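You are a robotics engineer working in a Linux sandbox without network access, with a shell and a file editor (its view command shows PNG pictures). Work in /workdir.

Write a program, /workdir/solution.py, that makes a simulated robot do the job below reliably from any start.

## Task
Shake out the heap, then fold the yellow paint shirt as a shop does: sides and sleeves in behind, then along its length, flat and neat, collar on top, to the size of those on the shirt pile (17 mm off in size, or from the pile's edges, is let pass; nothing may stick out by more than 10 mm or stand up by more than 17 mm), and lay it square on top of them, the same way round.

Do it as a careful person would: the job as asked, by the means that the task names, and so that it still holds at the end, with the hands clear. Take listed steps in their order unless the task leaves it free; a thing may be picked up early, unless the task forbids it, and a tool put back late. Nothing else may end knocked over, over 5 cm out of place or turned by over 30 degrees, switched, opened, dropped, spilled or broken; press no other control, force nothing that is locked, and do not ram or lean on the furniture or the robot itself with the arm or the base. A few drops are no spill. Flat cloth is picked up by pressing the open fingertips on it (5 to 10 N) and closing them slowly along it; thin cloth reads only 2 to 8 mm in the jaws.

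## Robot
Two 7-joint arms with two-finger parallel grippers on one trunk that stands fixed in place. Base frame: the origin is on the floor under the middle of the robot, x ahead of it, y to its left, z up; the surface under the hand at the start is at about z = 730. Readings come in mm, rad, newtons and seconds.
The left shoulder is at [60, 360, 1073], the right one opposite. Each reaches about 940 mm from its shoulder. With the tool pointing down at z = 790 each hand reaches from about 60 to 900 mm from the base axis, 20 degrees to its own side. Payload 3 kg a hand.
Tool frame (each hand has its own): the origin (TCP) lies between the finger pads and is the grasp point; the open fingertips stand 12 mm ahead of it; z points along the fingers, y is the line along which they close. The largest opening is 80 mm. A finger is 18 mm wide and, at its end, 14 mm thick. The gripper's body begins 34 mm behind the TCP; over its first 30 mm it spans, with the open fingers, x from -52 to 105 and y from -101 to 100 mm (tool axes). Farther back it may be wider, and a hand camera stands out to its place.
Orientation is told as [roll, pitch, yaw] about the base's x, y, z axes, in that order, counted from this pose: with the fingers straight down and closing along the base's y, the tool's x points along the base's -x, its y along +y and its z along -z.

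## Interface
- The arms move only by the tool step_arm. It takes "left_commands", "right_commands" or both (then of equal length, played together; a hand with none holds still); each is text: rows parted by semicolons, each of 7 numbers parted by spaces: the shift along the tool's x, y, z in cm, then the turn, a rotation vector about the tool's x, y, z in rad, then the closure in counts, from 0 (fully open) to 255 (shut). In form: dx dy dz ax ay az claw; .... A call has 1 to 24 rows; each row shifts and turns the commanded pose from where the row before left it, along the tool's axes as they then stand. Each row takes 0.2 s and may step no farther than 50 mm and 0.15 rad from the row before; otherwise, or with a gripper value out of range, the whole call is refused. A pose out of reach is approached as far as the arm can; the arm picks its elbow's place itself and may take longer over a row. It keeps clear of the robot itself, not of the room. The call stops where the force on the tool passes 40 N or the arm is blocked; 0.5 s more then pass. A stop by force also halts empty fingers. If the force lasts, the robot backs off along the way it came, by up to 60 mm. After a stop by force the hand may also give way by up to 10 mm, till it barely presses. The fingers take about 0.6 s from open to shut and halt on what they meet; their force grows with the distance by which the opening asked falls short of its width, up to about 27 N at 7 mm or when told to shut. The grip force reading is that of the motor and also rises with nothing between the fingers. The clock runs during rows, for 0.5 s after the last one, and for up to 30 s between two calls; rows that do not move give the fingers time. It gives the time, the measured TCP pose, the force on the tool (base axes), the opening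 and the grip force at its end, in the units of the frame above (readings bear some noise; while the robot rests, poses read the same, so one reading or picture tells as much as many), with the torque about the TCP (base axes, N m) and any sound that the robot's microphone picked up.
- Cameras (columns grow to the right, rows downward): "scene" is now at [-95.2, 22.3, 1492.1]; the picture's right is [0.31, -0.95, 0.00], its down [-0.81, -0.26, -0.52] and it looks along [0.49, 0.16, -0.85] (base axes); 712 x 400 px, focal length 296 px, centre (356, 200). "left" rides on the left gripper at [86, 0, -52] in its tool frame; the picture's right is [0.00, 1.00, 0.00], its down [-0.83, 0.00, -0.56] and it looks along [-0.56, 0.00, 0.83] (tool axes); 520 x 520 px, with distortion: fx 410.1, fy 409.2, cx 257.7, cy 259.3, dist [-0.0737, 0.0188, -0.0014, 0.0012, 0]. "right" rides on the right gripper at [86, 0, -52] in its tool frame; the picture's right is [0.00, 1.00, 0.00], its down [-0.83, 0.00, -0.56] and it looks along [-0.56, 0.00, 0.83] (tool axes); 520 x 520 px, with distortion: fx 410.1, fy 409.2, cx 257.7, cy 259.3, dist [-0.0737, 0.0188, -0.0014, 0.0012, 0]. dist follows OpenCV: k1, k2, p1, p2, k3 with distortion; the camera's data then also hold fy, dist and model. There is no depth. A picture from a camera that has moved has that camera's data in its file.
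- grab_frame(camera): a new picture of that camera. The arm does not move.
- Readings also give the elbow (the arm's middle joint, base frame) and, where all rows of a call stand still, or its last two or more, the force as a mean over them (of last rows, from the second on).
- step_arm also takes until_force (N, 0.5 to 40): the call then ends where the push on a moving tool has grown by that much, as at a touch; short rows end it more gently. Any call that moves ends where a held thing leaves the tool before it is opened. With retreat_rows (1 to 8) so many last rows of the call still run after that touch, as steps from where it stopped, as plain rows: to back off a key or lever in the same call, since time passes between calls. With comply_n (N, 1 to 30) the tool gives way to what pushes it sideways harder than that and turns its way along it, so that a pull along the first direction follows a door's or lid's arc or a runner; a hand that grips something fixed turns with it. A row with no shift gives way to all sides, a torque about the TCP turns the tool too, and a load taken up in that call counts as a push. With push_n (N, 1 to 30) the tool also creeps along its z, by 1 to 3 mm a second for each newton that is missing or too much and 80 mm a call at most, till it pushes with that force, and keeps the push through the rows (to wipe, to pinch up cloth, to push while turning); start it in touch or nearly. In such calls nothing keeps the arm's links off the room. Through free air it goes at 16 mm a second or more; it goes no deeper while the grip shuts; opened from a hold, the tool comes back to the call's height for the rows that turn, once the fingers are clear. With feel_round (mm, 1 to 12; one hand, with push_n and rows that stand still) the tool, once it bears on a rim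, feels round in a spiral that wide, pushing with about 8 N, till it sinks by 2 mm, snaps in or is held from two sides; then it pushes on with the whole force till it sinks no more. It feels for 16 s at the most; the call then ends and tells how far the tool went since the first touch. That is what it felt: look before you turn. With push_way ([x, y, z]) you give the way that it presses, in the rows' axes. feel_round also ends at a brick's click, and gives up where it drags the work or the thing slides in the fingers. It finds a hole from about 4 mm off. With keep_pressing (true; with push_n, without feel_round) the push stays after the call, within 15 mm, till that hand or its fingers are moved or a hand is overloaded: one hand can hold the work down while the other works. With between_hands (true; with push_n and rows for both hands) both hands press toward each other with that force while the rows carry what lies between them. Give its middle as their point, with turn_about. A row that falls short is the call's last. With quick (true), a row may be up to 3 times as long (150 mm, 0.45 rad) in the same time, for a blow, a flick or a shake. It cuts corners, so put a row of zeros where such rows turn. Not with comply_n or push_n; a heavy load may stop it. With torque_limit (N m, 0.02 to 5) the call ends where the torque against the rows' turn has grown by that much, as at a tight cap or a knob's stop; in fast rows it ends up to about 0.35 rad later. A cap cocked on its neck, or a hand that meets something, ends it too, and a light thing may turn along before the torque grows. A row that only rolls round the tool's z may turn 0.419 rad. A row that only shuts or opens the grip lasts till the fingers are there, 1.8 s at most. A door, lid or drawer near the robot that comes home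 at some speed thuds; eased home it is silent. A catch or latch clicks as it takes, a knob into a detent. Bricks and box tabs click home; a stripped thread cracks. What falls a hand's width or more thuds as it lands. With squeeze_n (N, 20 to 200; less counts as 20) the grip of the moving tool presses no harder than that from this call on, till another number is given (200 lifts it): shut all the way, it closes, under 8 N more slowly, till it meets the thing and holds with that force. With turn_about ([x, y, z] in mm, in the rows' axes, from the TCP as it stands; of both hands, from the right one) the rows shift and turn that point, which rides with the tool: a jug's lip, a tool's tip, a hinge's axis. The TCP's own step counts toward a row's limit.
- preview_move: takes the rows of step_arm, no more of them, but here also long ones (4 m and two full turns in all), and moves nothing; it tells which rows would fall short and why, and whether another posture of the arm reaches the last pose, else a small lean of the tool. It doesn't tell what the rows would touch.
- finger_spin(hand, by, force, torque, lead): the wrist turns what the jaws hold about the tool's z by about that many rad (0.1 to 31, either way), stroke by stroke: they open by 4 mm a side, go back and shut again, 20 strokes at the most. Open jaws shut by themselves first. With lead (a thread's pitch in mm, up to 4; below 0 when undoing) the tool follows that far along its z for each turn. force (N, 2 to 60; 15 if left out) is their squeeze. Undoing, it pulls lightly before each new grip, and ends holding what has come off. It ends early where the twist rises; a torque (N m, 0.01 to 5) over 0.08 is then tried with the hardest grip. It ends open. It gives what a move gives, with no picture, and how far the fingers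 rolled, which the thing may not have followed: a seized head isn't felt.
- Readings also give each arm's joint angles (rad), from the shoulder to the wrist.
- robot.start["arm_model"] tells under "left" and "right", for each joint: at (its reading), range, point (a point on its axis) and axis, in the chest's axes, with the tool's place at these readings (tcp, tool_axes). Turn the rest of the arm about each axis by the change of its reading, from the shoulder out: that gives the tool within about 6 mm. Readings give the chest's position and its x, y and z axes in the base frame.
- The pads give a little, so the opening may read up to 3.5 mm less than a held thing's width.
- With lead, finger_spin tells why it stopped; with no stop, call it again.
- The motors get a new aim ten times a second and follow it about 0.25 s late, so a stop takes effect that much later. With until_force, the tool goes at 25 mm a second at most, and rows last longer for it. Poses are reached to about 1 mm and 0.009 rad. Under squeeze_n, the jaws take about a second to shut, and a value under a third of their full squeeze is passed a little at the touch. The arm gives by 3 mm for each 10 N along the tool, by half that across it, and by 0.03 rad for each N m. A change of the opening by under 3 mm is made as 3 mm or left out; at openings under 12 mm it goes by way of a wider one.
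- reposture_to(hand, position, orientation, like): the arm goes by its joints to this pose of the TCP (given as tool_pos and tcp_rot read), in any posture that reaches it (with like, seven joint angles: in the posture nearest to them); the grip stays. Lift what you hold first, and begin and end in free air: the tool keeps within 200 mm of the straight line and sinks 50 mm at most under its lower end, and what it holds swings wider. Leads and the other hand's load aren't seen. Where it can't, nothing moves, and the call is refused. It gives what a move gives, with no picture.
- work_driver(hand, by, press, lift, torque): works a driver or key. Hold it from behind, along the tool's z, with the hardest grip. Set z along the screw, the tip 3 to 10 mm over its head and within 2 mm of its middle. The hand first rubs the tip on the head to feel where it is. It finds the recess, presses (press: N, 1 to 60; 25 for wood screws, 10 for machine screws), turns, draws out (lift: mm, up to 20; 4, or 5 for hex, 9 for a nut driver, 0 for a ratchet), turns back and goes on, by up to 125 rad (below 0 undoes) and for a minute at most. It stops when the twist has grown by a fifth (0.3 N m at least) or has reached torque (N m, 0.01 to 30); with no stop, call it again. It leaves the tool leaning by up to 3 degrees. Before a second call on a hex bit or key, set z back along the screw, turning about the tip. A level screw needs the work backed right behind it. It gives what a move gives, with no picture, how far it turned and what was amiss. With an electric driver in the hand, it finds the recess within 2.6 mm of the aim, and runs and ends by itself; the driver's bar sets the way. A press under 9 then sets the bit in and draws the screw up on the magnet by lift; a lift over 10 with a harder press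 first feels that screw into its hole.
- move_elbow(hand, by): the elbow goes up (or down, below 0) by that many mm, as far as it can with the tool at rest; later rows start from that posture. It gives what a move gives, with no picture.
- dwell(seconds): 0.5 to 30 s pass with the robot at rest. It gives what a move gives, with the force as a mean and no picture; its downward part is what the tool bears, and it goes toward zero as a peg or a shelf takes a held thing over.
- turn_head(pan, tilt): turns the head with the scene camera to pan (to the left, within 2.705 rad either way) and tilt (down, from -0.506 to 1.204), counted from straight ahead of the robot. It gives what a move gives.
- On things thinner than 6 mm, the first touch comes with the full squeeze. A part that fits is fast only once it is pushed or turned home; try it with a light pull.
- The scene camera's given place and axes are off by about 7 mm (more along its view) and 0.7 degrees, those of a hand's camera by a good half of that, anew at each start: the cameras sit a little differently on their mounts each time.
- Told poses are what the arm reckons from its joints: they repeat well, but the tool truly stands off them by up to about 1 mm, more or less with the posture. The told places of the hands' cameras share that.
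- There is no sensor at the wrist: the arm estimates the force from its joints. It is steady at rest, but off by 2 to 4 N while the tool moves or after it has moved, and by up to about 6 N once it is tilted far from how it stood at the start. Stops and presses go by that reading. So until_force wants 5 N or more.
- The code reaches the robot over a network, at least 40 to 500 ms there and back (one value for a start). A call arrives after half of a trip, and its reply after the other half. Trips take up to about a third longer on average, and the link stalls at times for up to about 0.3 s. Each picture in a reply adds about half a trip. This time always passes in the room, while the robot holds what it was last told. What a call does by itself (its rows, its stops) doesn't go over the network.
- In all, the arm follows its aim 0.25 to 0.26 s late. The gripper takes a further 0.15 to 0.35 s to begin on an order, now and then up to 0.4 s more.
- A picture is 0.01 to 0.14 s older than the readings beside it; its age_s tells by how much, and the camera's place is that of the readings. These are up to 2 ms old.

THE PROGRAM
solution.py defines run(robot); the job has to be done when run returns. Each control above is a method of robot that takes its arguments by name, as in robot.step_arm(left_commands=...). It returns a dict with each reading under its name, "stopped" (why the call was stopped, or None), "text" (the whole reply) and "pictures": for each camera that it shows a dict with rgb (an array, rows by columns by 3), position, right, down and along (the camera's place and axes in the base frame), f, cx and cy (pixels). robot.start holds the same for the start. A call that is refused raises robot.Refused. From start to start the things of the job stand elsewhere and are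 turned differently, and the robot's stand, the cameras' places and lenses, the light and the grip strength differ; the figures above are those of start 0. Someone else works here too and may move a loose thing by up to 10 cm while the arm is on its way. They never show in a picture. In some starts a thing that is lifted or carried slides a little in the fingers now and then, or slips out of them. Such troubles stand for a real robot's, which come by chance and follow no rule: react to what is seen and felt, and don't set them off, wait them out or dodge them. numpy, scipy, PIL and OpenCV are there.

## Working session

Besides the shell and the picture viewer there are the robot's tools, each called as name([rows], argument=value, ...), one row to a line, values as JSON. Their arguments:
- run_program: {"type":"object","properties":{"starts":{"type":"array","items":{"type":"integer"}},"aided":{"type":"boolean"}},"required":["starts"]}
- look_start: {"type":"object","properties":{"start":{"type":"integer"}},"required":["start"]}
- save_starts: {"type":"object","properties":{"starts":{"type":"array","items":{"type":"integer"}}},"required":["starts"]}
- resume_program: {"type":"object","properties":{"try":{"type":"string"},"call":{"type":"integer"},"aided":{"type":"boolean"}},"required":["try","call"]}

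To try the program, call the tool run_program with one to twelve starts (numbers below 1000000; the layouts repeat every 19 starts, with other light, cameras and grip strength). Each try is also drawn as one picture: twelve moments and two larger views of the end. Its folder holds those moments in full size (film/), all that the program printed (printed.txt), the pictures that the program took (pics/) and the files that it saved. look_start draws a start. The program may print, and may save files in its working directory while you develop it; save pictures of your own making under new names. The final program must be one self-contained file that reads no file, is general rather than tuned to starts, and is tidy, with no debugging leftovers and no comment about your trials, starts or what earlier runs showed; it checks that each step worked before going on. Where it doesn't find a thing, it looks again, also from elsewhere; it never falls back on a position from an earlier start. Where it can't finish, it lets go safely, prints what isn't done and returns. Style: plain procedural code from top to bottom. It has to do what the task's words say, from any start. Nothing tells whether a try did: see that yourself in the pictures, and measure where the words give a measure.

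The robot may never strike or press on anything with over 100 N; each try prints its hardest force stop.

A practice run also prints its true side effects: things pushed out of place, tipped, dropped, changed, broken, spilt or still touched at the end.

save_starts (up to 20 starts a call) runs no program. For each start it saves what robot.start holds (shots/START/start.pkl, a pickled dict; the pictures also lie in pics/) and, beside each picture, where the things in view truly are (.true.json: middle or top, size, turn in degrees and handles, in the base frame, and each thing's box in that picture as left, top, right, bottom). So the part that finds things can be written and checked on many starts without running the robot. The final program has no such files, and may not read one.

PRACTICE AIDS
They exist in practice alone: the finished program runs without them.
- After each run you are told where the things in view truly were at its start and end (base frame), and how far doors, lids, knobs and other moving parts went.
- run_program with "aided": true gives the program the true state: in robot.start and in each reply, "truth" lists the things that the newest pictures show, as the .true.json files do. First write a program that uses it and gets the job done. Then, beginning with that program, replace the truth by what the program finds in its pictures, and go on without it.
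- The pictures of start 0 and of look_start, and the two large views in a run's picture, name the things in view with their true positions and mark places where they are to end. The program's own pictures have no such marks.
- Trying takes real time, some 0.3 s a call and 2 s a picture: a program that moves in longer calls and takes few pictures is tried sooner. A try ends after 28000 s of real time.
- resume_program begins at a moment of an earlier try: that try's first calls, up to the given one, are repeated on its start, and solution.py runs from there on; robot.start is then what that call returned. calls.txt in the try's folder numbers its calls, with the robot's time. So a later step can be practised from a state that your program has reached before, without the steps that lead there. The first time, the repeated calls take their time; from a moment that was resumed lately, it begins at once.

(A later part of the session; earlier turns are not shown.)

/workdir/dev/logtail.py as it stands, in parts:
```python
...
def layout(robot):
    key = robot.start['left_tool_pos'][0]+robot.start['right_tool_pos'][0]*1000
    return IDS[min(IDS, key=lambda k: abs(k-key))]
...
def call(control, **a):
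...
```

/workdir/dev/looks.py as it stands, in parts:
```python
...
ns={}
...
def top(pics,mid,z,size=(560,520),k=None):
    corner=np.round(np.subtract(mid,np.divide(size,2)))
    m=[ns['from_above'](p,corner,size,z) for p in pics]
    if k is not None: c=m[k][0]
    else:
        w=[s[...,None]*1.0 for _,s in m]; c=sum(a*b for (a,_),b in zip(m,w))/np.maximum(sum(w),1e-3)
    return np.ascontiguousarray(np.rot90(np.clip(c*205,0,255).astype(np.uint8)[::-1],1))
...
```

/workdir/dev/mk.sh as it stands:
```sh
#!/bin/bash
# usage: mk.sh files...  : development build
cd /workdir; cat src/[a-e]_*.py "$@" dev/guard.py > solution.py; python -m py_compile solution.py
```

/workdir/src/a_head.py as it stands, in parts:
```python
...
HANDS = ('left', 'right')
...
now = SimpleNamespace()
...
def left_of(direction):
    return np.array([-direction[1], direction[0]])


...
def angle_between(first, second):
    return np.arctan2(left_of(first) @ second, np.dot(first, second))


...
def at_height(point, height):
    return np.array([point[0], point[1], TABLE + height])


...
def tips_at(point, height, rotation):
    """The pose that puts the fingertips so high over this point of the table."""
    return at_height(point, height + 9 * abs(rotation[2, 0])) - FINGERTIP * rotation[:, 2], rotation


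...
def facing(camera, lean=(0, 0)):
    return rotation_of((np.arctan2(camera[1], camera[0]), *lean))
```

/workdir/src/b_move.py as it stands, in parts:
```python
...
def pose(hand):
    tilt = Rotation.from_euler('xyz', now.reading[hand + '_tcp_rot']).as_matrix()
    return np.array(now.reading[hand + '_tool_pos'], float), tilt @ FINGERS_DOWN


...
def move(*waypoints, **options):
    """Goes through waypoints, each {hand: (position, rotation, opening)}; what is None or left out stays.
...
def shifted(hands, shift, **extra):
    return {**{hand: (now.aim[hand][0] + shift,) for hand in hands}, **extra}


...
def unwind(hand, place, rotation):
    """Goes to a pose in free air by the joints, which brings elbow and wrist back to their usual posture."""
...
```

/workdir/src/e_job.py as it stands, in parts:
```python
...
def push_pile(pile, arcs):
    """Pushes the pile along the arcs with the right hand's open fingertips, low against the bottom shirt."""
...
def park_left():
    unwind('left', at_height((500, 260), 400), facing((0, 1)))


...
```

View /tmp/a.png

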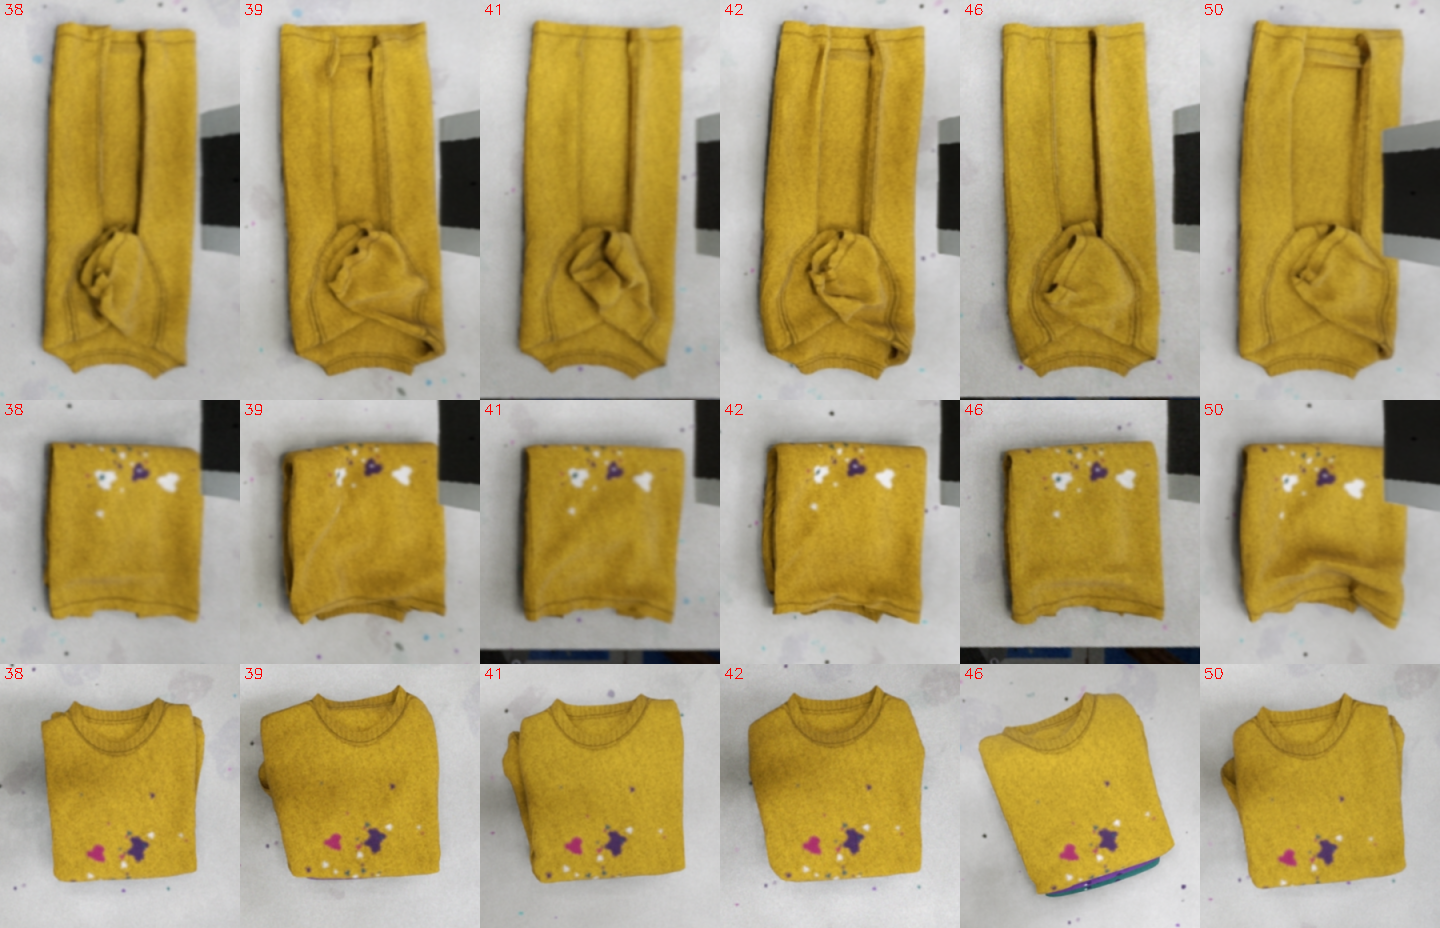

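```bash
cd /workdir; cat > /tmp/tr.py <<'E'
import sys,re
L=open(sys.argv[1]).read().split('\n'); on=False; last=''
for l in L:
    if l.startswith('== '+sys.argv[2]): on=True
    if len(sys.argv)>3 and l.startswith('== '+sys.argv[3]): break
    if not on: continue
    if l.startswith('['): head=l.split()[0]+' '+l.split()[1]+' '+l.split()[-1][-22:]; pos=''
    elif l.startswith(('     l ','     r ')): pos+=' '+l[5]+str([round(v) for v in eval(l[7:l.index(']')+1])]).replace(' ','')+re.search(r'F (\[.*?\]) w (\S+)',l).expand(r'F\1w\2').replace(' ','')
    elif l.startswith('     T') and pos: print(head,pos,l[6:].replace(' ','').replace('own_corners=',' ').replace('lies_open=',' o').replace('neck=',' ').replace('top_z=','z')); pos=''
    elif l.startswith('     !'): print(l[:140])
E
python /tmp/tr.py runs/017_start38/log.txt pick_up inspect; python /tmp/tr.py runs/017_start41/log.txt pick_up inspect;  python /tmp/tr.py runs/017_start41/log.txt return_pile | tail -4; python /tmp/tr.py runs/017_start40/log.txt pick_up | tail -7
```

```text
[140] t=257.3 pick_up>pinch>pinch  l[546,23,852]F[0.7,-1.6,-0.7]w48.2 r[543,-111,852]F[0.3,0.0,-2.3]w48.2 z765 [[336,-3,732],[336,-72,732],[450,-8,743],[476,-24,742]] o0.26 [355,-45,733]
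[143] t=259.7 pinch>pinch>attempt  l[546,23,753]F[-0.8,0.4,3.2]w48.2 r[542,-111,752]F[1.2,0.6,3.6]w48.2 z766 [[337,-2,732],[336,-72,732],[451,-8,743],[477,-24,741]] o0.26 [355,-45,732]
[144] t=260.5 pick_up>pinch>pinch  l[546,23,752]F[-1.8,-0.3,7.5]w48.2 r[542,-111,751]F[0.8,0.5,6.1]w48.2 z766 [[337,-2,732],[337,-72,732],[451,-7,743],[477,-24,741]] o0.26 [356,-45,732]
[145] t=263.1 ch>attempt>set_opening  l[546,23,752]F[-0.2,-0.7,5.2]w7.2 r[542,-110,751]F[0.8,2.7,7.5]w6.8 z769 [[352,0,732],[351,-77,732],[462,-9,743],[487,-24,741]] o0.24 [369,-47,732]
[146] t=267.4 _run_code>pick_up  l[394,26,1009]F[1.2,0.3,0.1]w6.8 r[389,-106,1008]F[0.2,-0.3,-0.5]w6.8 z1015 [[389,3,796],[382,-111,794],[394,-10,888],[398,-25,916]] o0.08 [412,-53,800]
[147] t=271.6 _run_code>lay_on  l[728,-173,1018]F[0.8,-1.4,-1.9]w6.8 r[738,-305,1017]F[0.5,0.1,-2.1]w6.5 z1023 [[743,-195,806],[746,-312,803],[741,-210,896],[745,-224,926]] o0.08 [769,-250,812]
[148] t=276.6 _run_code>lay_on  l[517,-190,800]F[1.3,-1.7,0.7]w6.8 r[527,-322,799]F[0.4,0.1,-0.9]w6.8 z805 [[712,-196,782],[717,-327,776],[629,-215,787],[603,-235,790]] o0.26 [717,-249,775]
[149] t=277.8 lay_on>set_opening  l[517,-190,800]F[1.0,-1.7,-0.1]w28.1 r[527,-323,799]F[-0.3,-0.4,-1.7]w27.7 z803 [[712,-196,782],[718,-327,775],[630,-215,788],[604,-235,790]] o0.28 [718,-249,775]
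[150] t=280.6 _run_code>lay_on  l[458,-194,895]F[1.8,0.4,-1.0]w28.1 r[469,-327,894]F[1.7,-0.6,1.2]w27.7 z803 [[712,-196,782],[718,-327,775],[630,-215,787],[604,-235,790]] o0.28 [718,-249,775]
[151] t=283.2 _code>park_left>unwind  l[500,260,1130]F[0.6,-2.0,-1.1]w28.1 r[469,-328,894]F[1.2,0.8,-0.5]w27.7 z803 [[712,-196,782],[718,-327,775],[630,-215,787],[604,-235,790]] o0.28 [718,-249,775]
[140] t=267.4 pick_up>pinch>pinch  l[552,18,855]F[0.8,-1.3,0.3]w47.7 r[549,-115,853]F[-0.7,-0.1,-1.0]w48.2 z769 [[344,4,739],[346,-80,734],[464,-31,745],[457,-84,737]] o0.27 [354,-47,732]
[143] t=270.0 pinch>pinch>attempt  l[552,18,754]F[0.0,-1.3,2.8]w47.9 r[548,-115,752]F[-1.6,0.2,2.0]w48.2 z766 [[345,5,739],[347,-80,734],[464,-31,744],[458,-84,737]] o0.26 [355,-47,732]
[144] t=270.9 pick_up>pinch>pinch  l[552,18,753]F[0.1,-1.4,4.9]w47.9 r[548,-115,750]F[-1.5,0.3,4.6]w48.3 z765 [[346,5,739],[347,-80,734],[465,-31,744],[458,-84,737]] o0.26 [355,-47,732]
[145] t=272.8 ch>attempt>set_opening  l[552,17,753]F[0.2,-1.1,5.0]w6.2 r[548,-114,751]F[-0.2,0.2,5.5]w9.0 z765 [[363,10,738],[362,-81,735],[476,-31,742],[469,-85,737]] o0.26 [368,-49,732]
[146] t=276.3 _run_code>pick_up  l[400,20,1010]F[0.8,-1.8,0.6]w5.5 r[396,-112,1008]F[-0.9,-0.1,-2.6]w7.8 z1015 [[384,35,802],[388,-108,800],[396,-30,895],[406,-85,891]] o0.09 [410,-57,793]
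[147] t=280.6 _run_code>lay_on  l[724,-184,1018]F[0.4,-2.3,1.3]w5.5 r[732,-317,1016]F[-0.6,-0.4,-3.2]w7.6 z1023 [[724,-169,810],[743,-316,807],[735,-236,902],[750,-289,895]] o0.09 [761,-259,804]
[148] t=285.6 _run_code>lay_on  l[512,-203,803]F[0.5,-1.8,2.5]w5.5 r[521,-335,799]F[-0.4,0.6,-2.2]w7.7 z805 [[686,-151,767],[708,-325,780],[616,-247,788],[637,-299,786]] o0.29 [718,-262,773]
[149] t=287.0 lay_on>set_opening  l[512,-203,803]F[0.5,-1.8,1.0]w27.4 r[521,-335,799]F[-0.7,0.1,-2.6]w27.7 z805 [[687,-151,767],[709,-325,778],[617,-247,788],[638,-299,786]] o0.3 [719,-263,772]
[150] t=290.6 _run_code>lay_on  l[452,-209,897]F[2.9,0.2,0.5]w27.4 r[463,-340,894]F[-1.5,-0.1,-0.8]w27.7 z805 [[687,-151,767],[709,-325,778],[617,-247,788],[638,-299,786]] o0.31 [719,-263,772]
[151] t=293.9 _code>park_left>unwind  l[500,260,1130]F[0.3,-0.7,0.1]w27.4 r[463,-340,894]F[-0.7,-1.0,-1.3]w27.7 z805 [[687,-151,767],[709,-325,778],[617,-247,788],[638,-299,786]] o0.31 [719,-263,772]
[159] t=305.1 _pile>park_left>unwind  l[500,259,1130]F[-0.2,-0.9,1.4]w0.0 r[560,-250,1150]F[-1.3,-0.3,-0.1]w0.0 z805 [[687,-151,767],[709,-325,778],[617,-247,788],[638,-299,786]] o0.31 [719,-263,772]
[160] t=308.5 return_pile>push_pile  r[577,-138,779]F[-1.1,-1.5,-0.2]w79.9 z804 [[688,-151,767],[709,-325,778],[617,-247,788],[638,-299,786]] o0.31 [719,-263,772]
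     ! stopped in row 9 (right hand): the force on the tool passed its limit at 40 N (the readings are from after the stop); the commanded p
[161] t=310.8 return_pile>push_pile  r[571,-212,751]F[-1.4,-1.3,-0.8]w79.9 z805 [[682,-189,770],[725,-360,778],[624,-294,788],[652,-343,785]] o0.31 [728,-297,772]
[147] t=277.5 pick_up>pinch>pinch  l[543,16,853]F[0.5,-0.1,0.3]w47.7 r[547,-116,852]F[-0.4,2.3,-0.7]w47.7 z763 [[331,-17,732],[339,-89,732],[450,-18,742],[457,-99,740]] o0.27 [357,-60,732]
     ! stopped in row 4 (right hand): the force on the tool passed its limit at 40 N (the readings are from after the stop); the commanded p
[150] t=279.9 pinch>pinch>attempt  l[543,16,784]F[0.1,-0.6,0.7]w47.7 r[548,-116,783]F[-0.8,0.4,0.8]w47.7 z763 [[331,-17,732],[339,-89,732],[450,-18,742],[457,-99,740]] o0.27 [357,-60,732]
     ! stopped in row 7 (right hand): the force on the tool passed its limit at 44 N (the readings are from after the stop); the commanded p
[151] t=282.1 pick_up>pinch>pinch  l[543,16,764]F[0.4,-1.0,1.0]w47.7 r[550,-117,777]F[1.6,-1.0,5.2]w47.7 z763 [[331,-17,732],[339,-89,732],[450,-18,742],[457,-99,740]] o0.27 [357,-60,732]
```

```bash
cd /workdir; for r in 008_start25 009_start4 010_start30 012_start30 013_start30 014_start30; do echo "## $r"; grep -E '^def ' runs/$r/solution.py | tail -n +52 | cut -d'(' -f1 | cut -c5- | tr '\n' ' '; echo; done; sed -n '/^def run(robot):/,$p' runs/013_start30/solution.py | tail -62 | cut -c1-200
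```

```text
## 008_start25
turn_over share_out tip_grips edge_grips shake_and_lay spread_out reach_across fold_side fold_sides fold_length lay_on stack run layout dbg brief call keep traced snap pinch let_go run run 
## 009_start4
turn_over share_out tip_grips edge_grips shake_and_lay spread_out reach_across fold_side fold_sides fold_length lay_on stack run layout dbg brief call keep traced piletruth run run 
## 010_start30
turn_over share_out tip_grips edge_grips shake_and_lay spread_out reach_across fold_side fold_sides fold_length lay_on stack run picture_from resumed state graze layout dbg brief call keep traced snap pinch let_go tips both run run 
## 012_start30
let_go turn_over share_out tip_grips edge_grips shake_and_lay spread_out smooth_sleeve reach_across fold_side fold_sides fold_length side_by_side pick_up lay_on run picture_from resumed state graze layout dbg brief call keep traced snap pinch let_go scene flat run run 
## 013_start30
let_go turn_over share_out tip_grips edge_grips shake_and_lay spread_out smooth_sleeve reach_across fold_side fold_sides fold_length side_by_side pick_up lay_on run picture_from resumed state graze layout dbg brief call keep traced snap pinch let_go scene flat drop run run 
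## 014_start30
let_go turn_over share_out tip_grips edge_grips shake_and_lay spread_out smooth_sleeve reach_across fold_side fold_sides fold_length side_by_side pick_up lay_on run picture_from resumed state graze layout dbg brief call keep traced snap pinch let_go flat slide run run 
def call(control, **a):
    r = _call(control, **a); COUNT[0] += 1; R = now.reading
    who = [f.name for f in traceback.extract_stack()[-9:-1] if f.name not in ('move', 'play', 'wrapped', 'run', 'call', '<module>', '<listcomp>')]
    dbg(f"[{COUNT[0]}] t={R['time_s']} real={time.time()-T0:.0f} {control} {a.get('camera', '')} {'>'.join(who[-3:])}")
    if control != 'grab_frame':
        for h in HANDS:
            if control != 'step_arm' or h+'_commands' in a:
                dbg('    ', h[0], R[h+'_tool_pos'], 'aim', now.aim[h][0], 'F', R[h+'_force'], 'w', R[h+'_width'], 'q', np.round(R[h+'_joint angles'], 1), 'ey', R[h+'_elbow'][1])
    for l in r['text'].split('\n'):
        if not l.startswith(('taken', 'stops so', 'left_', 'right_', 'chest', 'head', 'time_s', 'left joints', 'right joints')) and 'so far: 0 N' not in l: dbg('     !', l[:300])
    for th in r.get('truth', []):
        if 'yellow' in th['name']: dbg('     T', *[f'{k}={np.array(v).astype(int).tolist() if k != "lies_open" else v}' for k, v in th.items() if k in ('top_z', 'own_corners', 'lies_open', 'neck')])
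    return r
def keep(name, pics, *rest):
    COUNT[1] += 1
    pickle.dump((pics, now.reading.get('truth'), *rest), open(f'{COUNT[1]:02d}_{name}.pkl', 'wb')); dbg('KEEP', COUNT[1], name)
def traced(name):
    f = globals()[name]
    def wrapped(*a, **k):
        r = f(*a, **k)
        if name == 'map_cloth': keep('look', a[0], a[1], a[2])
        if name == 'pile_pictures': keep('pile', r, a[0]); dbg('TRUTH', now.reading.get('truth')); return r
        dbg('RES', name, brief(r[:2]) if name == 'straight_edges' else brief(r)); return r
    globals()[name] = wrapped
for _n in ('map_cloth', 'pile_pictures', 'straight_edges', 'fit_body', 'box_round', 'read_pile', 'spot_pile', 'reach_across'): traced(_n)
def snap(tag, hands):
    for h in hands:
        p = picture_from(h); cv2.imwrite(f's{COUNT[0]:03d}_{tag}_{h}.jpg', p['rgb'][..., ::-1])
_pinch, _let_go = pinch, let_go
def pinch(cloth, grips, *a, **k):
    _pinch(cloth, grips, *a, **k); snap('pinch', grips)
def let_go(hands, *a, **k):
    snap('held', hands); _let_go(hands, *a, **k); snap('free', hands)
def scene(tag):
    p = picture_from('scene'); cv2.imwrite(f's{COUNT[0]:03d}_{tag}_scene.jpg', p['rgb'][..., ::-1])
def flat():
    cloth = look(); return cloth, fit_body(cloth, straight_edges(cloth)[0])
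def drop(way, opening=50):
    snap('held', HANDS); set_opening(HANDS, opening); state('opened')
    move(shifted(HANDS, np.array([way * 30, 0, 30]), step=20), shifted(HANDS, np.array([way * 30, 0, 90]))); snap('free', HANDS)
def run(robot):
    if robot.start['time_s'] < 40: return
    pile = resumed(robot, '008_start30'); call('turn_head', pan=0.0, tilt=0.9)
    cloth, shirt = flat()
    ends = to_table(shirt, np.full(2, 392), np.array([1, -1]) * 145)
    pinch(cloth, edge_grips(cloth, ends, -shirt.axis, 26), WIDE)
    span = distance(now.aim['left'][0], now.aim['right'][0])
    move(shifted(HANDS, [20, 0, 70]), abreast(520, 300, span, 0.1), abreast(700, 440, span, 0.2)); scene('hang'); state('hang')
    move({'step': 25, **abreast(775, 410, span, 0.3)}, {'step': 20, **abreast(775, 380, span, 0.3)},
         {'step': 30, **abreast(450, 85, span, 0.8)}, {'step': 15, **abreast(400, 55, span, 0.8)}); state('laid')
    drop(-1); cloth, shirt = flat(); state('by shoulders')
    pinch(cloth, edge_grips(cloth, to_table(shirt, np.zeros(2), np.array([160, -160])), shirt.axis, 24), WIDE)
    span = distance(now.aim['left'][0], now.aim['right'][0])
    move(shifted(HANDS, [-20, 0, 70]), abreast(600, 300, span), abreast(400, 470, span)); scene('hang2')
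    move(abreast(250, 440, span), {'step': 35, **abreast(650, 85, span, -0.4)}, {'step': 20, **abreast(685, 60, span, -0.45)}); state('laid')
    drop(1); cloth, shirt = flat(); state('by hem')

_run = run
def run(robot):
    try: _run(robot)
    except Exception as e:
        dbg('CRASH', traceback.format_exc()); print('CRASH', repr(e)[:150])
```

```bash
cd /workdir; sed -n '/^def lay_on/,/^def run/p' runs/008_start25/solution.py | head -60 | cut -c1-190; for s in 19 20 21 23 24 25 26 28 29 30 31 34; do echo -n "$s: "; tail -1 runs/008_start$s/printed.txt | cut -c1-80; grep -c stack runs/008_start$s/log.txt; done | paste - - ; ls runs/008_start25/*.pkl runs/008_start30/*.pkl | wc -l
```

```text
def lay_on(pile, packet, camera_side):
    """Lays the hanging packet on the pile, collar end first."""
    camera = camera_side * left_of(pile.axis)
    hang = packet.length - END_BITE
    end = pile.middle - pile.axis * (packet.length / 2 - END_BITE + END_LOSS)
    start = end + pile.axis * (1.1 * hang + OVER)
    end_lean = np.clip((distance(end, SHOULDER['right']) - 430) / 400, 0, END_LEAN)
    lean = np.clip((distance(start, SHOULDER['right']) - 600) / 320, end_lean, 0.95)
    top = pile.height + FINGERTIP
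    leaning = facing(camera, lean * pile.axis)
    before = start - pile.axis * max(0, distance(start, SHOULDER['right']) - 650)
    move({'step': 35, 'right': (at_height(before, top + hang + 50), leaning)},
         {'step': 25, 'right': (at_height(start, top + hang + 35),)})
    check_hold(['right'])
    move({'step': 20, 'right': (at_height(start, top + hang + 10),)},
         {'step': 20, 'right': (at_height(end + 25 * pile.axis, top + 25), facing(camera, end_lean * pile.axis))},
         {'step': 12, 'right': (at_height(end, top + END_CLEAR),)})
    let_go(['right'], -pile.axis, END_SWEEP, 40)


def stack(cloth, packet, pile):
    """Takes the packet by its fold, so that it hangs, and lays it front up on the pile."""
    across = left_of(packet.axis)
    camera_side = 1 if across[1] < 0 else -1
    point = packet.middle - packet.axis * (packet.length / 2 - END_BITE + END_OPENING / 2)
    move({'left': (at_height((450, 250), 350), facing((0, 1)))})
    pinch(cloth, {'right': (point, facing(camera_side * across), 2 * PLY)}, END_OPENING, unsure=3)
    hang = packet.length - END_BITE
    move({'step': 20, 'right': (at_height(point + 0.25 * hang * packet.axis, 0.6 * hang),)},
         {'step': 25, 'right': (at_height(point + 0.6 * hang * packet.axis, hang + pile.height + 60),)})
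    check_hold(['right'])
    lay_on(pile, packet, -camera_side)


def run(robot):
19: CRASH Setback('stopped in row 1 (left hand): the force on the tool passed its li	0
20: CRASH Setback('a move was out of reach')	0
21: 10	23: CRASH Setback('a move was out of reach')
0	24: CRASH Setback('stopped in row 1 (left hand): the force on the tool passed its li
0	25: 6
26: 8	28: CRASH Setback('a move was out of reach')
0	29: 7
30: 8	31: CRASH Setback('a move was out of reach')
0	34: CRASH Setback('a move was out of reach')
0	
18
```

```bash
cd /workdir; python - <<'E'
exec(open('dev/looks.py').read().split("if __name__")[0])
cols=[]
for s in (21,25,26,29,30):
    fs=sorted(glob.glob(f'runs/008_start{s}/[0-9]*.pkl')); lk=[f for f in fs if 'look' in f]; pl=[f for f in fs if 'pile' in f]
    print(s,[f[-11:-4] for f in fs][-4:])
    D=pickle.load(open(pl[-1],'rb')); b=top(D[0],D[2],780,(360,340),k=1)
    a=None
    for f in lk[::-1]:
        D=pickle.load(open(f,'rb'))
        if D[2][1]>-300:
            c=ns['map_cloth'](D[0],D[2],D[3]); a=top(D[0],c.middle,740,(360,340),k=0); break
    cols.append(np.vstack([a,b]))
Image.fromarray(cv2.resize(np.hstack(cols),None,fx=0.75,fy=0.75,interpolation=cv2.INTER_AREA)).save('/tmp/a.png')
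E
```

```text
21 ['06_look', '07_look', '08_look', '09_pile']
25 ['06_look', '07_look', '08_look', '09_pile']
26 ['06_look', '07_look', '08_look', '09_pile']
29 ['06_look', '07_look', '08_look', '09_pile']
30 ['06_look', '07_look', '08_look', '09_pile']
```

View /tmp/a.png

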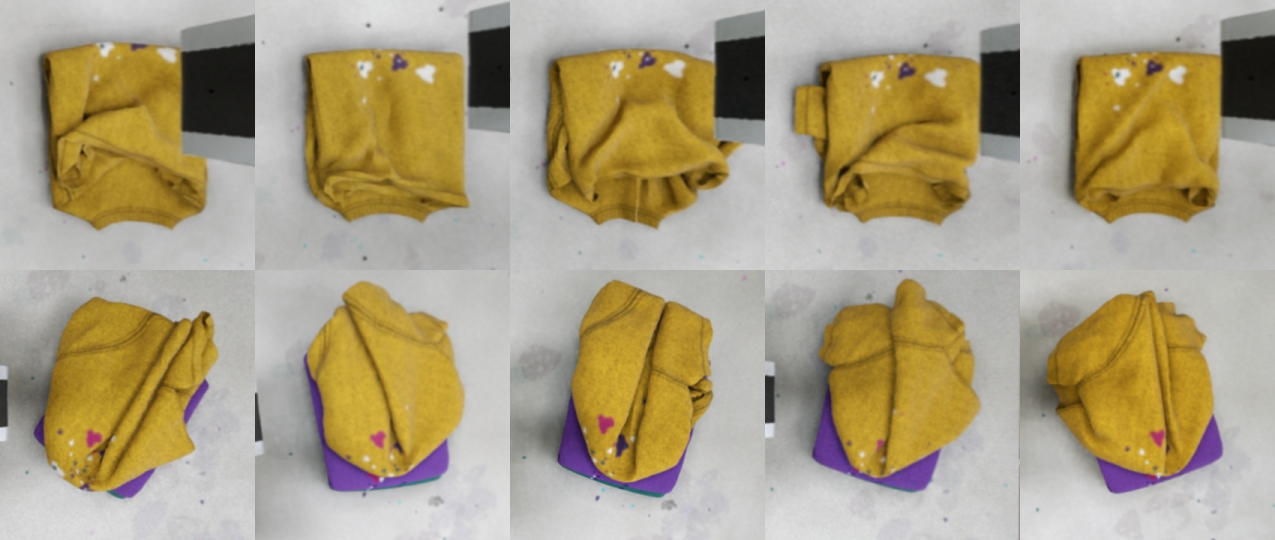

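```bash
cd /workdir; cat > dev/pushx.py <<'E'
VARS = [(0.7, 4, 17), (0.45, 8, 17), (0.3, 4, 17), (0.45, 4, 17), (0.7, 8, 17), (0.45, 12, 17), (0.7, 4, 7), (0.45, 8, 7), (0.3, 10, 17), (0.9, 6, 17)]
def true_pile():
    r = call('grab_frame', camera='scene'); T = {t['name'].split()[1]: t for t in r['truth'] if 'folded' in t['name']}
    p = T['purple']; a = np.radians(p['yaw'] + 90)
    return SimpleNamespace(middle=np.array(p['centre'][:2]), axis=np.array([np.cos(a), np.sin(a)]), length=221, width=181), {k: (t['centre'], t['yaw'], t['tilt']) for k, t in T.items()}
def run(robot):
    now.robot, now.reading, now.mount, now.lane = robot, robot.start, {}, -40.0
    now.aim = {hand: pose(hand) for hand in HANDS}; now.opening = dict.fromkeys(HANDS, 80)
    k = layout(robot); call('turn_head', pan=-0.5, tilt=0.85); park_left()
    for i in range(5):
        unwind('right', at_height((500, -250), 420), facing((0, -1)))
        pile, T = true_pile()
        try: pile = push_pile(pile, [(130, angle_between(pile.axis, (1, 0)) / 300)])
        except Setback as e: print('FWD STOP', str(e)[:40]); move(shifted(['right'], [0, 0, 120]))
        unwind('right', at_height((500, -200), 420), facing((0, -1)))
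        pile, T = true_pile(); lean, h, row = v = VARS[(k * 5 + i) % len(VARS)]
        ahead = -left_of(pile.axis); p = pile.middle - ahead * (pile.width / 2 + 12)
        def at(d, rise=0, step=30): return {'step': step, 'right': (*tips_at(p + d * ahead, h + rise, facing(ahead, lean * ahead)), 80)}
        res = 'ok'
        try:
            move(at(-18, 130, 45), at(-18, 30, 45), at(-14, 0, 20))
            move(at(130, 0, row + 0.5))
        except Setback as e: res = 'STOP ' + str(e)[:22]
        info = (np.round(pose('right')[0] - now.aim['right'][0], 1).tolist(), now.reading['right_force'], round((pose('right')[0][:2] - p) @ ahead))
        move(shifted(['right'], [*(-15 * ahead), 0]), shifted(['right'], [*(-25 * ahead), 130]))
        unwind('right', at_height((500, -200), 420), facing((0, -1)))
        after, T2 = true_pile()
        print('V', v, res, *info, 'moved', np.round([(after.middle - pile.middle) @ ahead, (after.middle - pile.middle) @ pile.axis, np.degrees(angle_between(pile.axis, after.axis))]).tolist(),
              'slip', [np.round(np.subtract(t['purple'][0], t['teal'][0])[:2]).tolist() for t in (T, T2) if 'teal' in t])
E
dev/mk.sh dev/logtail.py dev/pushx.py
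```

```text
(no output)
```

run_program(starts=[0,1,4,5,7,10,11,13,14,18], aided=true)

```text
start 0: the program ran to its end; ended at 9 s after 4 calls; force stops 0; side effects: none; picture: runs/018_start0/film.png
truly, at the start (base frame, mm): yellow paint shirt middle [385.0, 59.0, 762.0], its own corners (two of the hem, then the upper outer ends) [[464.0, 63.0, 731.0], [392.0, 54.0, 731.0], [336.0, 157.0, 731.0], [440.0, -18.0, 731.0]], the middle of its top edge [301.0, 81.0, 735.0], 20% lying open; laundry tray middle [623.0, 414.0, 755.0], turned -12.0 degrees; folded purple paint shirt middle [666.0, -536.0, 761.0], turned -82.0 degrees
truly, at the end (base frame, mm): yellow paint shirt middle [385.0, 59.0, 762.0], its own corners (two of the hem, then the upper outer ends) [[464.0, 63.0, 731.0], [392.0, 54.0, 731.0], [336.0, 157.0, 731.0], [440.0, -18.0, 731.0]], the middle of its top edge [301.0, 81.0, 735.0], 20% lying open; laundry tray middle [623.0, 414.0, 755.0], turned -12.0 degrees
CRASH KeyError('purple')

start 1: the program ran to its end; ended at 9 s after 4 calls; force stops 0; side effects: none; picture: runs/018_start1/film.png
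truly, at the start (base frame, mm): yellow paint shirt middle [441.0, 77.0, 762.0], its own corners (two of the hem, then the upper outer ends) [[362.0, 73.0, 731.0], [434.0, 82.0, 731.0], [490.0, -21.0, 731.0], [386.0, 154.0, 731.0]], the middle of its top edge [525.0, 55.0, 735.0], 20% lying open; laundry tray middle [647.0, 418.0, 755.0], turned -15.0 degrees
truly, at the end (base frame, mm): yellow paint shirt middle [441.0, 77.0, 762.0], its own corners (two of the hem, then the upper outer ends) [[362.0, 73.0, 731.0], [434.0, 82.0, 731.0], [490.0, -21.0, 731.0], [386.0, 154.0, 731.0]], the middle of its top edge [525.0, 55.0, 735.0], 20% lying open; laundry tray middle [647.0, 418.0, 755.0], turned -15.0 degrees
CRASH KeyError('purple')

start 4: the program ran to its end; ended at 9 s after 4 calls; force stops 0; side effects: none; picture: runs/018_start4/film.png
truly, at the start (base frame, mm): yellow paint shirt middle [391.0, 27.0, 762.0], its own corners (two of the hem, then the upper outer ends) [[312.0, 23.0, 731.0], [384.0, 32.0, 731.0], [440.0, -71.0, 731.0], [336.0, 104.0, 731.0]], the middle of its top edge [475.0, 5.0, 735.0], 20% lying open; laundry tray middle [590.0, 397.0, 755.0], turned 10.0 degrees; folded purple paint shirt middle [647.0, -500.0, 761.0], turned -77.0 degrees; folded teal paint shirt middle [650.0, -502.0, 740.0], turned -79.0 degrees
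truly, at the end (base frame, mm): yellow paint shirt middle [391.0, 27.0, 762.0], its own corners (two of the hem, then the upper outer ends) [[312.0, 23.0, 731.0], [384.0, 32.0, 731.0], [440.0, -71.0, 731.0], [336.0, 104.0, 731.0]], the middle of its top edge [475.0, 5.0, 735.0], 20% lying open; laundry tray middle [590.0, 397.0, 755.0], turned 10.0 degrees
CRASH KeyError('purple')

start 5: the program ran to its end; ended at 114 s after 62 calls; force stops 3, the hardest at 40 N; side effects: shirt pile was pushed out of place; picture: runs/018_start5/film.png
truly, at the start (base frame, mm): yellow paint shirt middle [391.0, 127.0, 762.0], its own corners (two of the hem, then the upper outer ends) [[312.0, 123.0, 731.0], [384.0, 132.0, 731.0], [440.0, 29.0, 731.0], [336.0, 204.0, 731.0]], the middle of its top edge [475.0, 105.0, 735.0], 20% lying open; laundry tray middle [637.0, 504.0, 755.0], turned 1.0 degrees
truly, at the end (base frame, mm): yellow paint shirt middle [391.0, 127.0, 762.0], its own corners (two of the hem, then the upper outer ends) [[312.0, 123.0, 731.0], [384.0, 132.0, 731.0], [440.0, 29.0, 731.0], [336.0, 204.0, 731.0]], the middle of its top edge [475.0, 105.0, 735.0], 20% lying open; folded purple paint shirt middle [549.0, -189.0, 761.0], turned -94.0 degrees; folded teal paint shirt middle [559.0, -190.0, 740.0], turned -93.0 degrees
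V (0.45, 12, 17) STOP stopped in row 4 (righ [0.0, 0.0, 0.0] [-1.0, -0.9, 2.0] 18 moved [18.0, -4.0, -3.0] slip [[1.0, 7.0], [-2.0, 1.0]]
V (0.7, 4, 7) ok [-0.1, 0.4, 3.1] [-3.6, 4.7, 6.3] 122 moved [121.0, -3.0, -3.0] slip [[-3.0, 3.0], [-3.0, 5.0]]
V (0.45, 8, 7) ok [-0.5, 3.6, 4.5] [-1.7, 5.6, 11.4] 121 moved [122.0, -3.0, -3.0] slip [[-4.0, 3.0], [-5.0, 1.0]]
V (0.3, 10, 17) STOP stopped in row 7 (righ [0.0, 0.0, 0.0] [-2.1, 1.3, 1.0] 59 moved [58.0, -4.0, -3.0] slip [[-6.0, 4.0], [-8.0, 3.0]]
V (0.9, 6, 17) STOP stopped in row 7 (righ [0.0, 0.0, 0.0] [-2.0, -0.7, 1.7] 51 moved [53.0, -3.0, -3.0] slip [[-9.0, 5.0], [-10.0, 1.0]]

start 7: the program ran to its end; ended at 9 s after 4 calls; force stops 0; side effects: none; picture: runs/018_start7/film.png
truly, at the start (base frame, mm): yellow paint shirt middle [391.0, 27.0, 762.0], its own corners (two of the hem, then the upper outer ends) [[312.0, 23.0, 731.0], [384.0, 32.0, 731.0], [440.0, -71.0, 731.0], [336.0, 104.0, 731.0]], the middle of its top edge [475.0, 5.0, 735.0], 20% lying open; laundry tray middle [565.0, 417.0, 755.0], turned 1.0 degrees; folded purple paint shirt middle [691.0, -539.0, 761.0], turned -105.0 degrees
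truly, at the end (base frame, mm): yellow paint shirt middle [391.0, 27.0, 762.0], its own corners (two of the hem, then the upper outer ends) [[312.0, 23.0, 731.0], [384.0, 32.0, 731.0], [440.0, -71.0, 731.0], [336.0, 104.0, 731.0]], the middle of its top edge [475.0, 5.0, 735.0], 20% lying open; laundry tray middle [565.0, 417.0, 755.0], turned 1.0 degrees
CRASH KeyError('purple')

start 10: the program ran to its end; ended at 9 s after 4 calls; force stops 0; side effects: none; picture: runs/018_start10/film.png
truly, at the start (base frame, mm): yellow paint shirt middle [391.0, 77.0, 762.0], its own corners (two of the hem, then the upper outer ends) [[312.0, 73.0, 731.0], [384.0, 82.0, 731.0], [440.0, -21.0, 731.0], [336.0, 154.0, 731.0]], the middle of its top edge [475.0, 55.0, 735.0], 20% lying open; laundry tray middle [643.0, 429.0, 755.0], turned 9.0 degrees
truly, at the end (base frame, mm): yellow paint shirt middle [391.0, 77.0, 762.0], its own corners (two of the hem, then the upper outer ends) [[312.0, 73.0, 731.0], [384.0, 82.0, 731.0], [440.0, -21.0, 731.0], [336.0, 154.0, 731.0]], the middle of its top edge [475.0, 55.0, 735.0], 20% lying open; laundry tray middle [643.0, 429.0, 755.0], turned 9.0 degrees
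CRASH KeyError('purple')

start 11: the program ran to its end; ended at 112 s after 62 calls; force stops 3, the hardest at 40 N; side effects: shirt pile was pushed out of place; picture: runs/018_start11/film.png
truly, at the start (base frame, mm): yellow paint shirt middle [391.0, 127.0, 762.0], its own corners (two of the hem, then the upper outer ends) [[312.0, 123.0, 731.0], [384.0, 132.0, 731.0], [440.0, 29.0, 731.0], [336.0, 204.0, 731.0]], the middle of its top edge [475.0, 105.0, 735.0], 20% lying open; laundry tray middle [662.0, 495.0, 755.0], turned -5.0 degrees
truly, at the end (base frame, mm): yellow paint shirt middle [391.0, 127.0, 762.0], its own corners (two of the hem, then the upper outer ends) [[312.0, 123.0, 731.0], [384.0, 132.0, 731.0], [440.0, 29.0, 731.0], [336.0, 204.0, 731.0]], the middle of its top edge [475.0, 105.0, 735.0], 20% lying open; folded purple paint shirt middle [608.0, -272.0, 761.0], turned -92.0 degrees; folded teal paint shirt middle [616.0, -272.0, 740.0], turned -92.0 degrees
V (0.45, 12, 17) STOP stopped in row 9 (righ [0.0, 0.0, 0.0] [0.0, 0.9, 2.4] 85 moved [86.0, -0.0, -3.0] slip [[-3.0, 0.0]]
V (0.7, 4, 7) ok [-2.5, 4.2, 2.9] [-0.6, 7.8, 8.8] 118 moved [115.0, -0.0, -3.0] slip [[-4.0, -2.0]]
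V (0.45, 8, 7) ok [-1.1, 3.6, 3.5] [0.6, 7.1, 8.4] 121 moved [119.0, -1.0, -3.0] slip [[-6.0, 0.0]]
V (0.3, 10, 17) STOP stopped in row 9 (righ [0.0, 0.0, 0.0] [0.9, 2.2, -2.5] 117 moved [119.0, -4.0, -3.0] slip [[-7.0, 1.0]]
V (0.9, 6, 17) STOP stopped in row 6 (righ [0.0, 0.0, 0.0] [1.8, 4.1, -3.6] 35 moved [36.0, -3.0, -3.0] slip [[-9.0, 2.0], [-8.0, 0.0]]

start 13: the program ran to its end; ended at 9 s after 4 calls; force stops 0; side effects: none; picture: runs/018_start13/film.png
truly, at the start (base frame, mm): yellow paint shirt middle [491.0, 27.0, 762.0], its own corners (two of the hem, then the upper outer ends) [[412.0, 23.0, 731.0], [484.0, 32.0, 731.0], [540.0, -71.0, 731.0], [436.0, 104.0, 731.0]], the middle of its top edge [575.0, 5.0, 735.0], 20% lying open; laundry tray middle [749.0, 381.0, 755.0], turned -5.0 degrees
truly, at the end (base frame, mm): yellow paint shirt middle [491.0, 27.0, 762.0], its own corners (two of the hem, then the upper outer ends) [[412.0, 23.0, 731.0], [484.0, 32.0, 731.0], [540.0, -71.0, 731.0], [436.0, 104.0, 731.0]], the middle of its top edge [575.0, 5.0, 735.0], 20% lying open
CRASH KeyError('purple')

start 14: the program ran to its end; ended at 10 s after 4 calls; force stops 0; side effects: none; picture: runs/018_start14/film.png
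truly, at the start (base frame, mm): yellow paint shirt middle [391.0, 77.0, 762.0], its own corners (two of the hem, then the upper outer ends) [[312.0, 73.0, 731.0], [384.0, 82.0, 731.0], [440.0, -21.0, 731.0], [336.0, 154.0, 731.0]], the middle of its top edge [475.0, 55.0, 735.0], 20% lying open; laundry tray middle [567.0, 446.0, 755.0], turned 3.0 degrees
truly, at the end (base frame, mm): yellow paint shirt middle [391.0, 77.0, 762.0], its own corners (two of the hem, then the upper outer ends) [[312.0, 73.0, 731.0], [384.0, 82.0, 731.0], [440.0, -21.0, 731.0], [336.0, 154.0, 731.0]], the middle of its top edge [475.0, 55.0, 735.0], 20% lying open; laundry tray middle [567.0, 446.0, 755.0], turned 3.0 degrees
CRASH KeyError('purple')

start 18: the program ran to its end; ended at 10 s after 4 calls; force stops 0; side effects: none; picture: runs/018_start18/film.png
truly, at the start (base frame, mm): yellow paint shirt middle [441.0, 127.0, 762.0], its own corners (two of the hem, then the upper outer ends) [[362.0, 123.0, 731.0], [434.0, 132.0, 731.0], [490.0, 29.0, 731.0], [386.0, 204.0, 731.0]], the middle of its top edge [525.0, 105.0, 735.0], 20% lying open; laundry tray middle [721.0, 492.0, 755.0], turned 4.0 degrees
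truly, at the end (base frame, mm): yellow paint shirt middle [441.0, 127.0, 762.0], its own corners (two of the hem, then the upper outer ends) [[362.0, 123.0, 731.0], [434.0, 132.0, 731.0], [490.0, 29.0, 731.0], [386.0, 204.0, 731.0]], the middle of its top edge [525.0, 105.0, 735.0], 20% lying open
CRASH KeyError('purple')
```

```bash
cd /workdir; python /tmp/tr.py runs/017_start49/log.txt draw_out_sleeves | tail -5; grep -E '^RES (fit_body|spread_out)' runs/017_start49/log.txt | tail -2 | cut -c1-200; echo; python /tmp/tr.py runs/017_start53/log.txt spread_out | tail -12 | cut -c1-200;  grep -E '^RES (fit_body)' runs/017_start*/log.txt | tail -40 | awk -F: '{k=$1; a[k]=b[k]; b[k]=$0} END{for(k in a) print substr(a[k],10,130), substr(b[k],40,110)}' | sed 's/log.txt:RES fit_body//; s/[{}'"'"']//g' | sort
```

```text
[62] t=99.3 draw_out_sleeves>slide  l[417,-160,747]F[-0.9,0.2,5.9]w0.0 r[656,-147,746]F[-1.3,-1.1,7.7]w0.0 z756 [[711,136,741],[718,-171,746],[422,-237,734],[454,121,733]] o0.89 [291,-27,732]
     ! stopped in row 4 (left hand): the force on the tool passed its limit at 40 N (the readings are from after the stop); the commanded po
[63] t=100.5 draw_out_sleeves>slide  l[424,-185,747]F[-0.8,-1.1,2.7]w0.0 r[662,-168,746]F[-1.3,0.2,4.5]w0.0 z753 [[734,102,741],[720,-197,746],[431,-261,731],[463,115,732]] o0.91 [306,-43,733]
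RES fit_body {'hem': [723.3, -20.7], 'axis': [-1.0, -0.02], 'miss': 5.1, 'worst': 11.3}
RES spread_out [{'hem': [723.3, -20.7], 'axis': [-1.0, -0.02], 'miss': 5.1, 'worst': 11.3}]

[61] t=106.1 draw_out_sleeves>slide  l[459,-278,844]F[-0.3,-1.7,0.5]w0.0 r[698,-280,842]F[-1.1,-1.1,1.5]w0.0 z755 [[818,-22,739],[756,-314,743],[487,-329,731],[503,119,737]] o0.95 [379,-102,734]
[62] t=109.4 _code>draw_out_sleeves  l[464,74,930]F[0.3,-1.0,0.8]w0.0 r[699,-176,929]F[-0.2,-1.4,1.0]w0.0 z755 [[818,-22,739],[756,-314,743],[487,-329,731],[503,119,737]] o0.95 [379,-102,734]
[63] t=115.6 draw_out_sleeves>slide  l[709,73,775]F[1.9,-0.1,1.0]w0.0 r[475,143,777]F[-0.2,-2.1,2.7]w0.0 z751 [[816,78,739],[764,-215,743],[451,-252,731],[505,213,735]] o0.97 [377,-4,733]
[64] t=116.8 draw_out_sleeves>slide  l[708,73,840]F[1.2,-0.4,-0.2]w0.0 r[476,143,843]F[-1.0,-0.5,1.5]w0.0 z751 [[816,78,739],[764,-215,743],[451,-252,731],[505,213,735]] o0.97 [377,-4,733]
[65] t=119.2 _code>draw_out_sleeves  l[709,75,930]F[-0.1,-1.4,0.7]w0.0 r[478,-175,930]F[-1.3,-0.3,1.4]w0.0 z751 [[816,78,739],[764,-215,743],[451,-252,731],[505,213,735]] o0.97 [377,-4,733]
[66] t=121.6 look>hands_up>unwind  l[709,76,929]F[0.2,-1.0,1.1]w0.0 r[560,-250,1150]F[-0.1,0.3,-0.1]w0.0 z751 [[816,78,739],[764,-215,743],[451,-252,731],[505,213,735]] o0.97 [377,-4,733]
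[67] t=124.5 look>hands_up>unwind  l[560,151,1149]F[1.5,0.0,0.6]w0.0 r[560,-250,1150]F[-0.2,0.0,0.5]w0.0 z751 [[816,78,739],[764,-215,743],[451,-252,731],[505,213,735]] o0.97 [377,-4,733]
[70] t=131.2 fold_side>pinch>pinch  l[796,82,853]F[1.2,0.4,0.4]w34.0 r[517,211,855]F[-2.2,-1.0,1.5]w34.0 z751 [[816,78,739],[764,-215,743],[451,-252,731],[505,213,735]] o0.97 [377,-4,733]
[73] t=133.7 pinch>pinch>attempt  l[797,82,745]F[0.5,0.4,6.1]w34.0 r[516,211,746]F[-0.5,-1.4,7.4]w34.0 z752 [[817,77,739],[764,-215,743],[451,-252,731],[510,211,741]] o0.97 [377,-4,733]
[74] t=135.0 ch>attempt>set_opening  l[797,82,745]F[1.2,-1.3,5.4]w2.4 r[516,212,746]F[-0.1,-1.5,7.1]w2.4 z754 [[818,76,742],[773,-201,744],[451,-246,731],[509,213,741]] o0.97 [381,3,733]
     ! right hand out of reach, approached as far as the arm can: row 5 (row 5: the arm would meet the other arm; short by 15.0 mm and 0.035
[75] t=137.5 es>fold_side>turn_over  l[787,34,779]F[1.8,-0.6,0.2]w2.0 r[497,94,841]F[-2.0,-0.7,2.0]w2.4 z848 [[810,29,778],[773,-201,743],[451,-246,731],[489,97,837]] o0.83 [381,2,733]
start38/ hem: [718.5, -74.2], axis: [-0.998, 0.065], miss: 1.7, worst: 3.8 hem: [755.9, -59.4], axis: [-0.999, 0.037], miss: 2.6, worst: 5.4
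start39/ hem: [716.6, -24.5], axis: [-1.0, -0.026], miss: 4.6, worst: 10.0 hem: [756.5, -22.1], axis: [-1.0, -0.031], miss: 2.9, worst: 6.5
start40/ hem: [706.5, -50.8], axis: [-1.0, -0.001], miss: 2.2, worst: 5.6 hem: [757.4, -48.1], axis: [-1.0, -0.026], miss: 2.2, worst: 4.9
start41/ hem: [756.5, -76.9], axis: [-0.997, 0.075], miss: 1.7, worst: 3.7 hem: [757.7, -59.7], axis: [-0.999, 0.052], miss: 2.2, worst: 4.4
start42/ hem: [723.0, -72.2], axis: [-0.998, 0.057], miss: 4.4, worst: 11.9 hem: [759.1, -61.9], axis: [-0.999, 0.054], miss: 3.2, worst: 9.7
start44/ hem: [723.5, -34.9], axis: [-0.999, -0.044], miss: 5.6, worst: 11.4 hem: [758.5, -35.7], axis: [-1.0, -0.023], miss: 1.8, worst: 5.1
start46/ hem: [757.4, -44.0], axis: [-1.0, -0.023], miss: 2.3, worst: 4.1 hem: [760.3, -42.7], axis: [-1.0, -0.019], miss: 1.7, worst: 3.0
start47/ hem: [712.0, -38.2], axis: [-0.999, -0.04], miss: 2.7, worst: 7.8 hem: [752.7, -31.1], axis: [-0.997, -0.081], miss: 2.1, worst: 5.2
start49/ hem: [441.3, -20.8], axis: [1.0, -0.021], miss: 29.5, worst: 136.1 hem: [723.3, -20.7], axis: [-1.0, -0.02], miss: 5.1, worst: 11.3
start50/ hem: [716.9, -76.6], axis: [-0.998, 0.067], miss: 3.8, worst: 8.6 hem: [757.8, -57.2], axis: [-0.999, 0.04], miss: 2.5, worst: 6.5
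start53/ hem: [812.3, -74.2], axis: [-0.999, 0.047], miss: 3.7, worst: 10.0 hem: [796.0, -68.7], axis: [-0.985, 0.17], miss: 2.6, worst: 7.1
start55/ hem: [720.0, -60.8], axis: [-1.0, 0.031], miss: 2.1, worst: 8.0 hem: [757.8, -53.5], axis: [-1.0, 0.029], miss: 2.1, worst: 4.5
```

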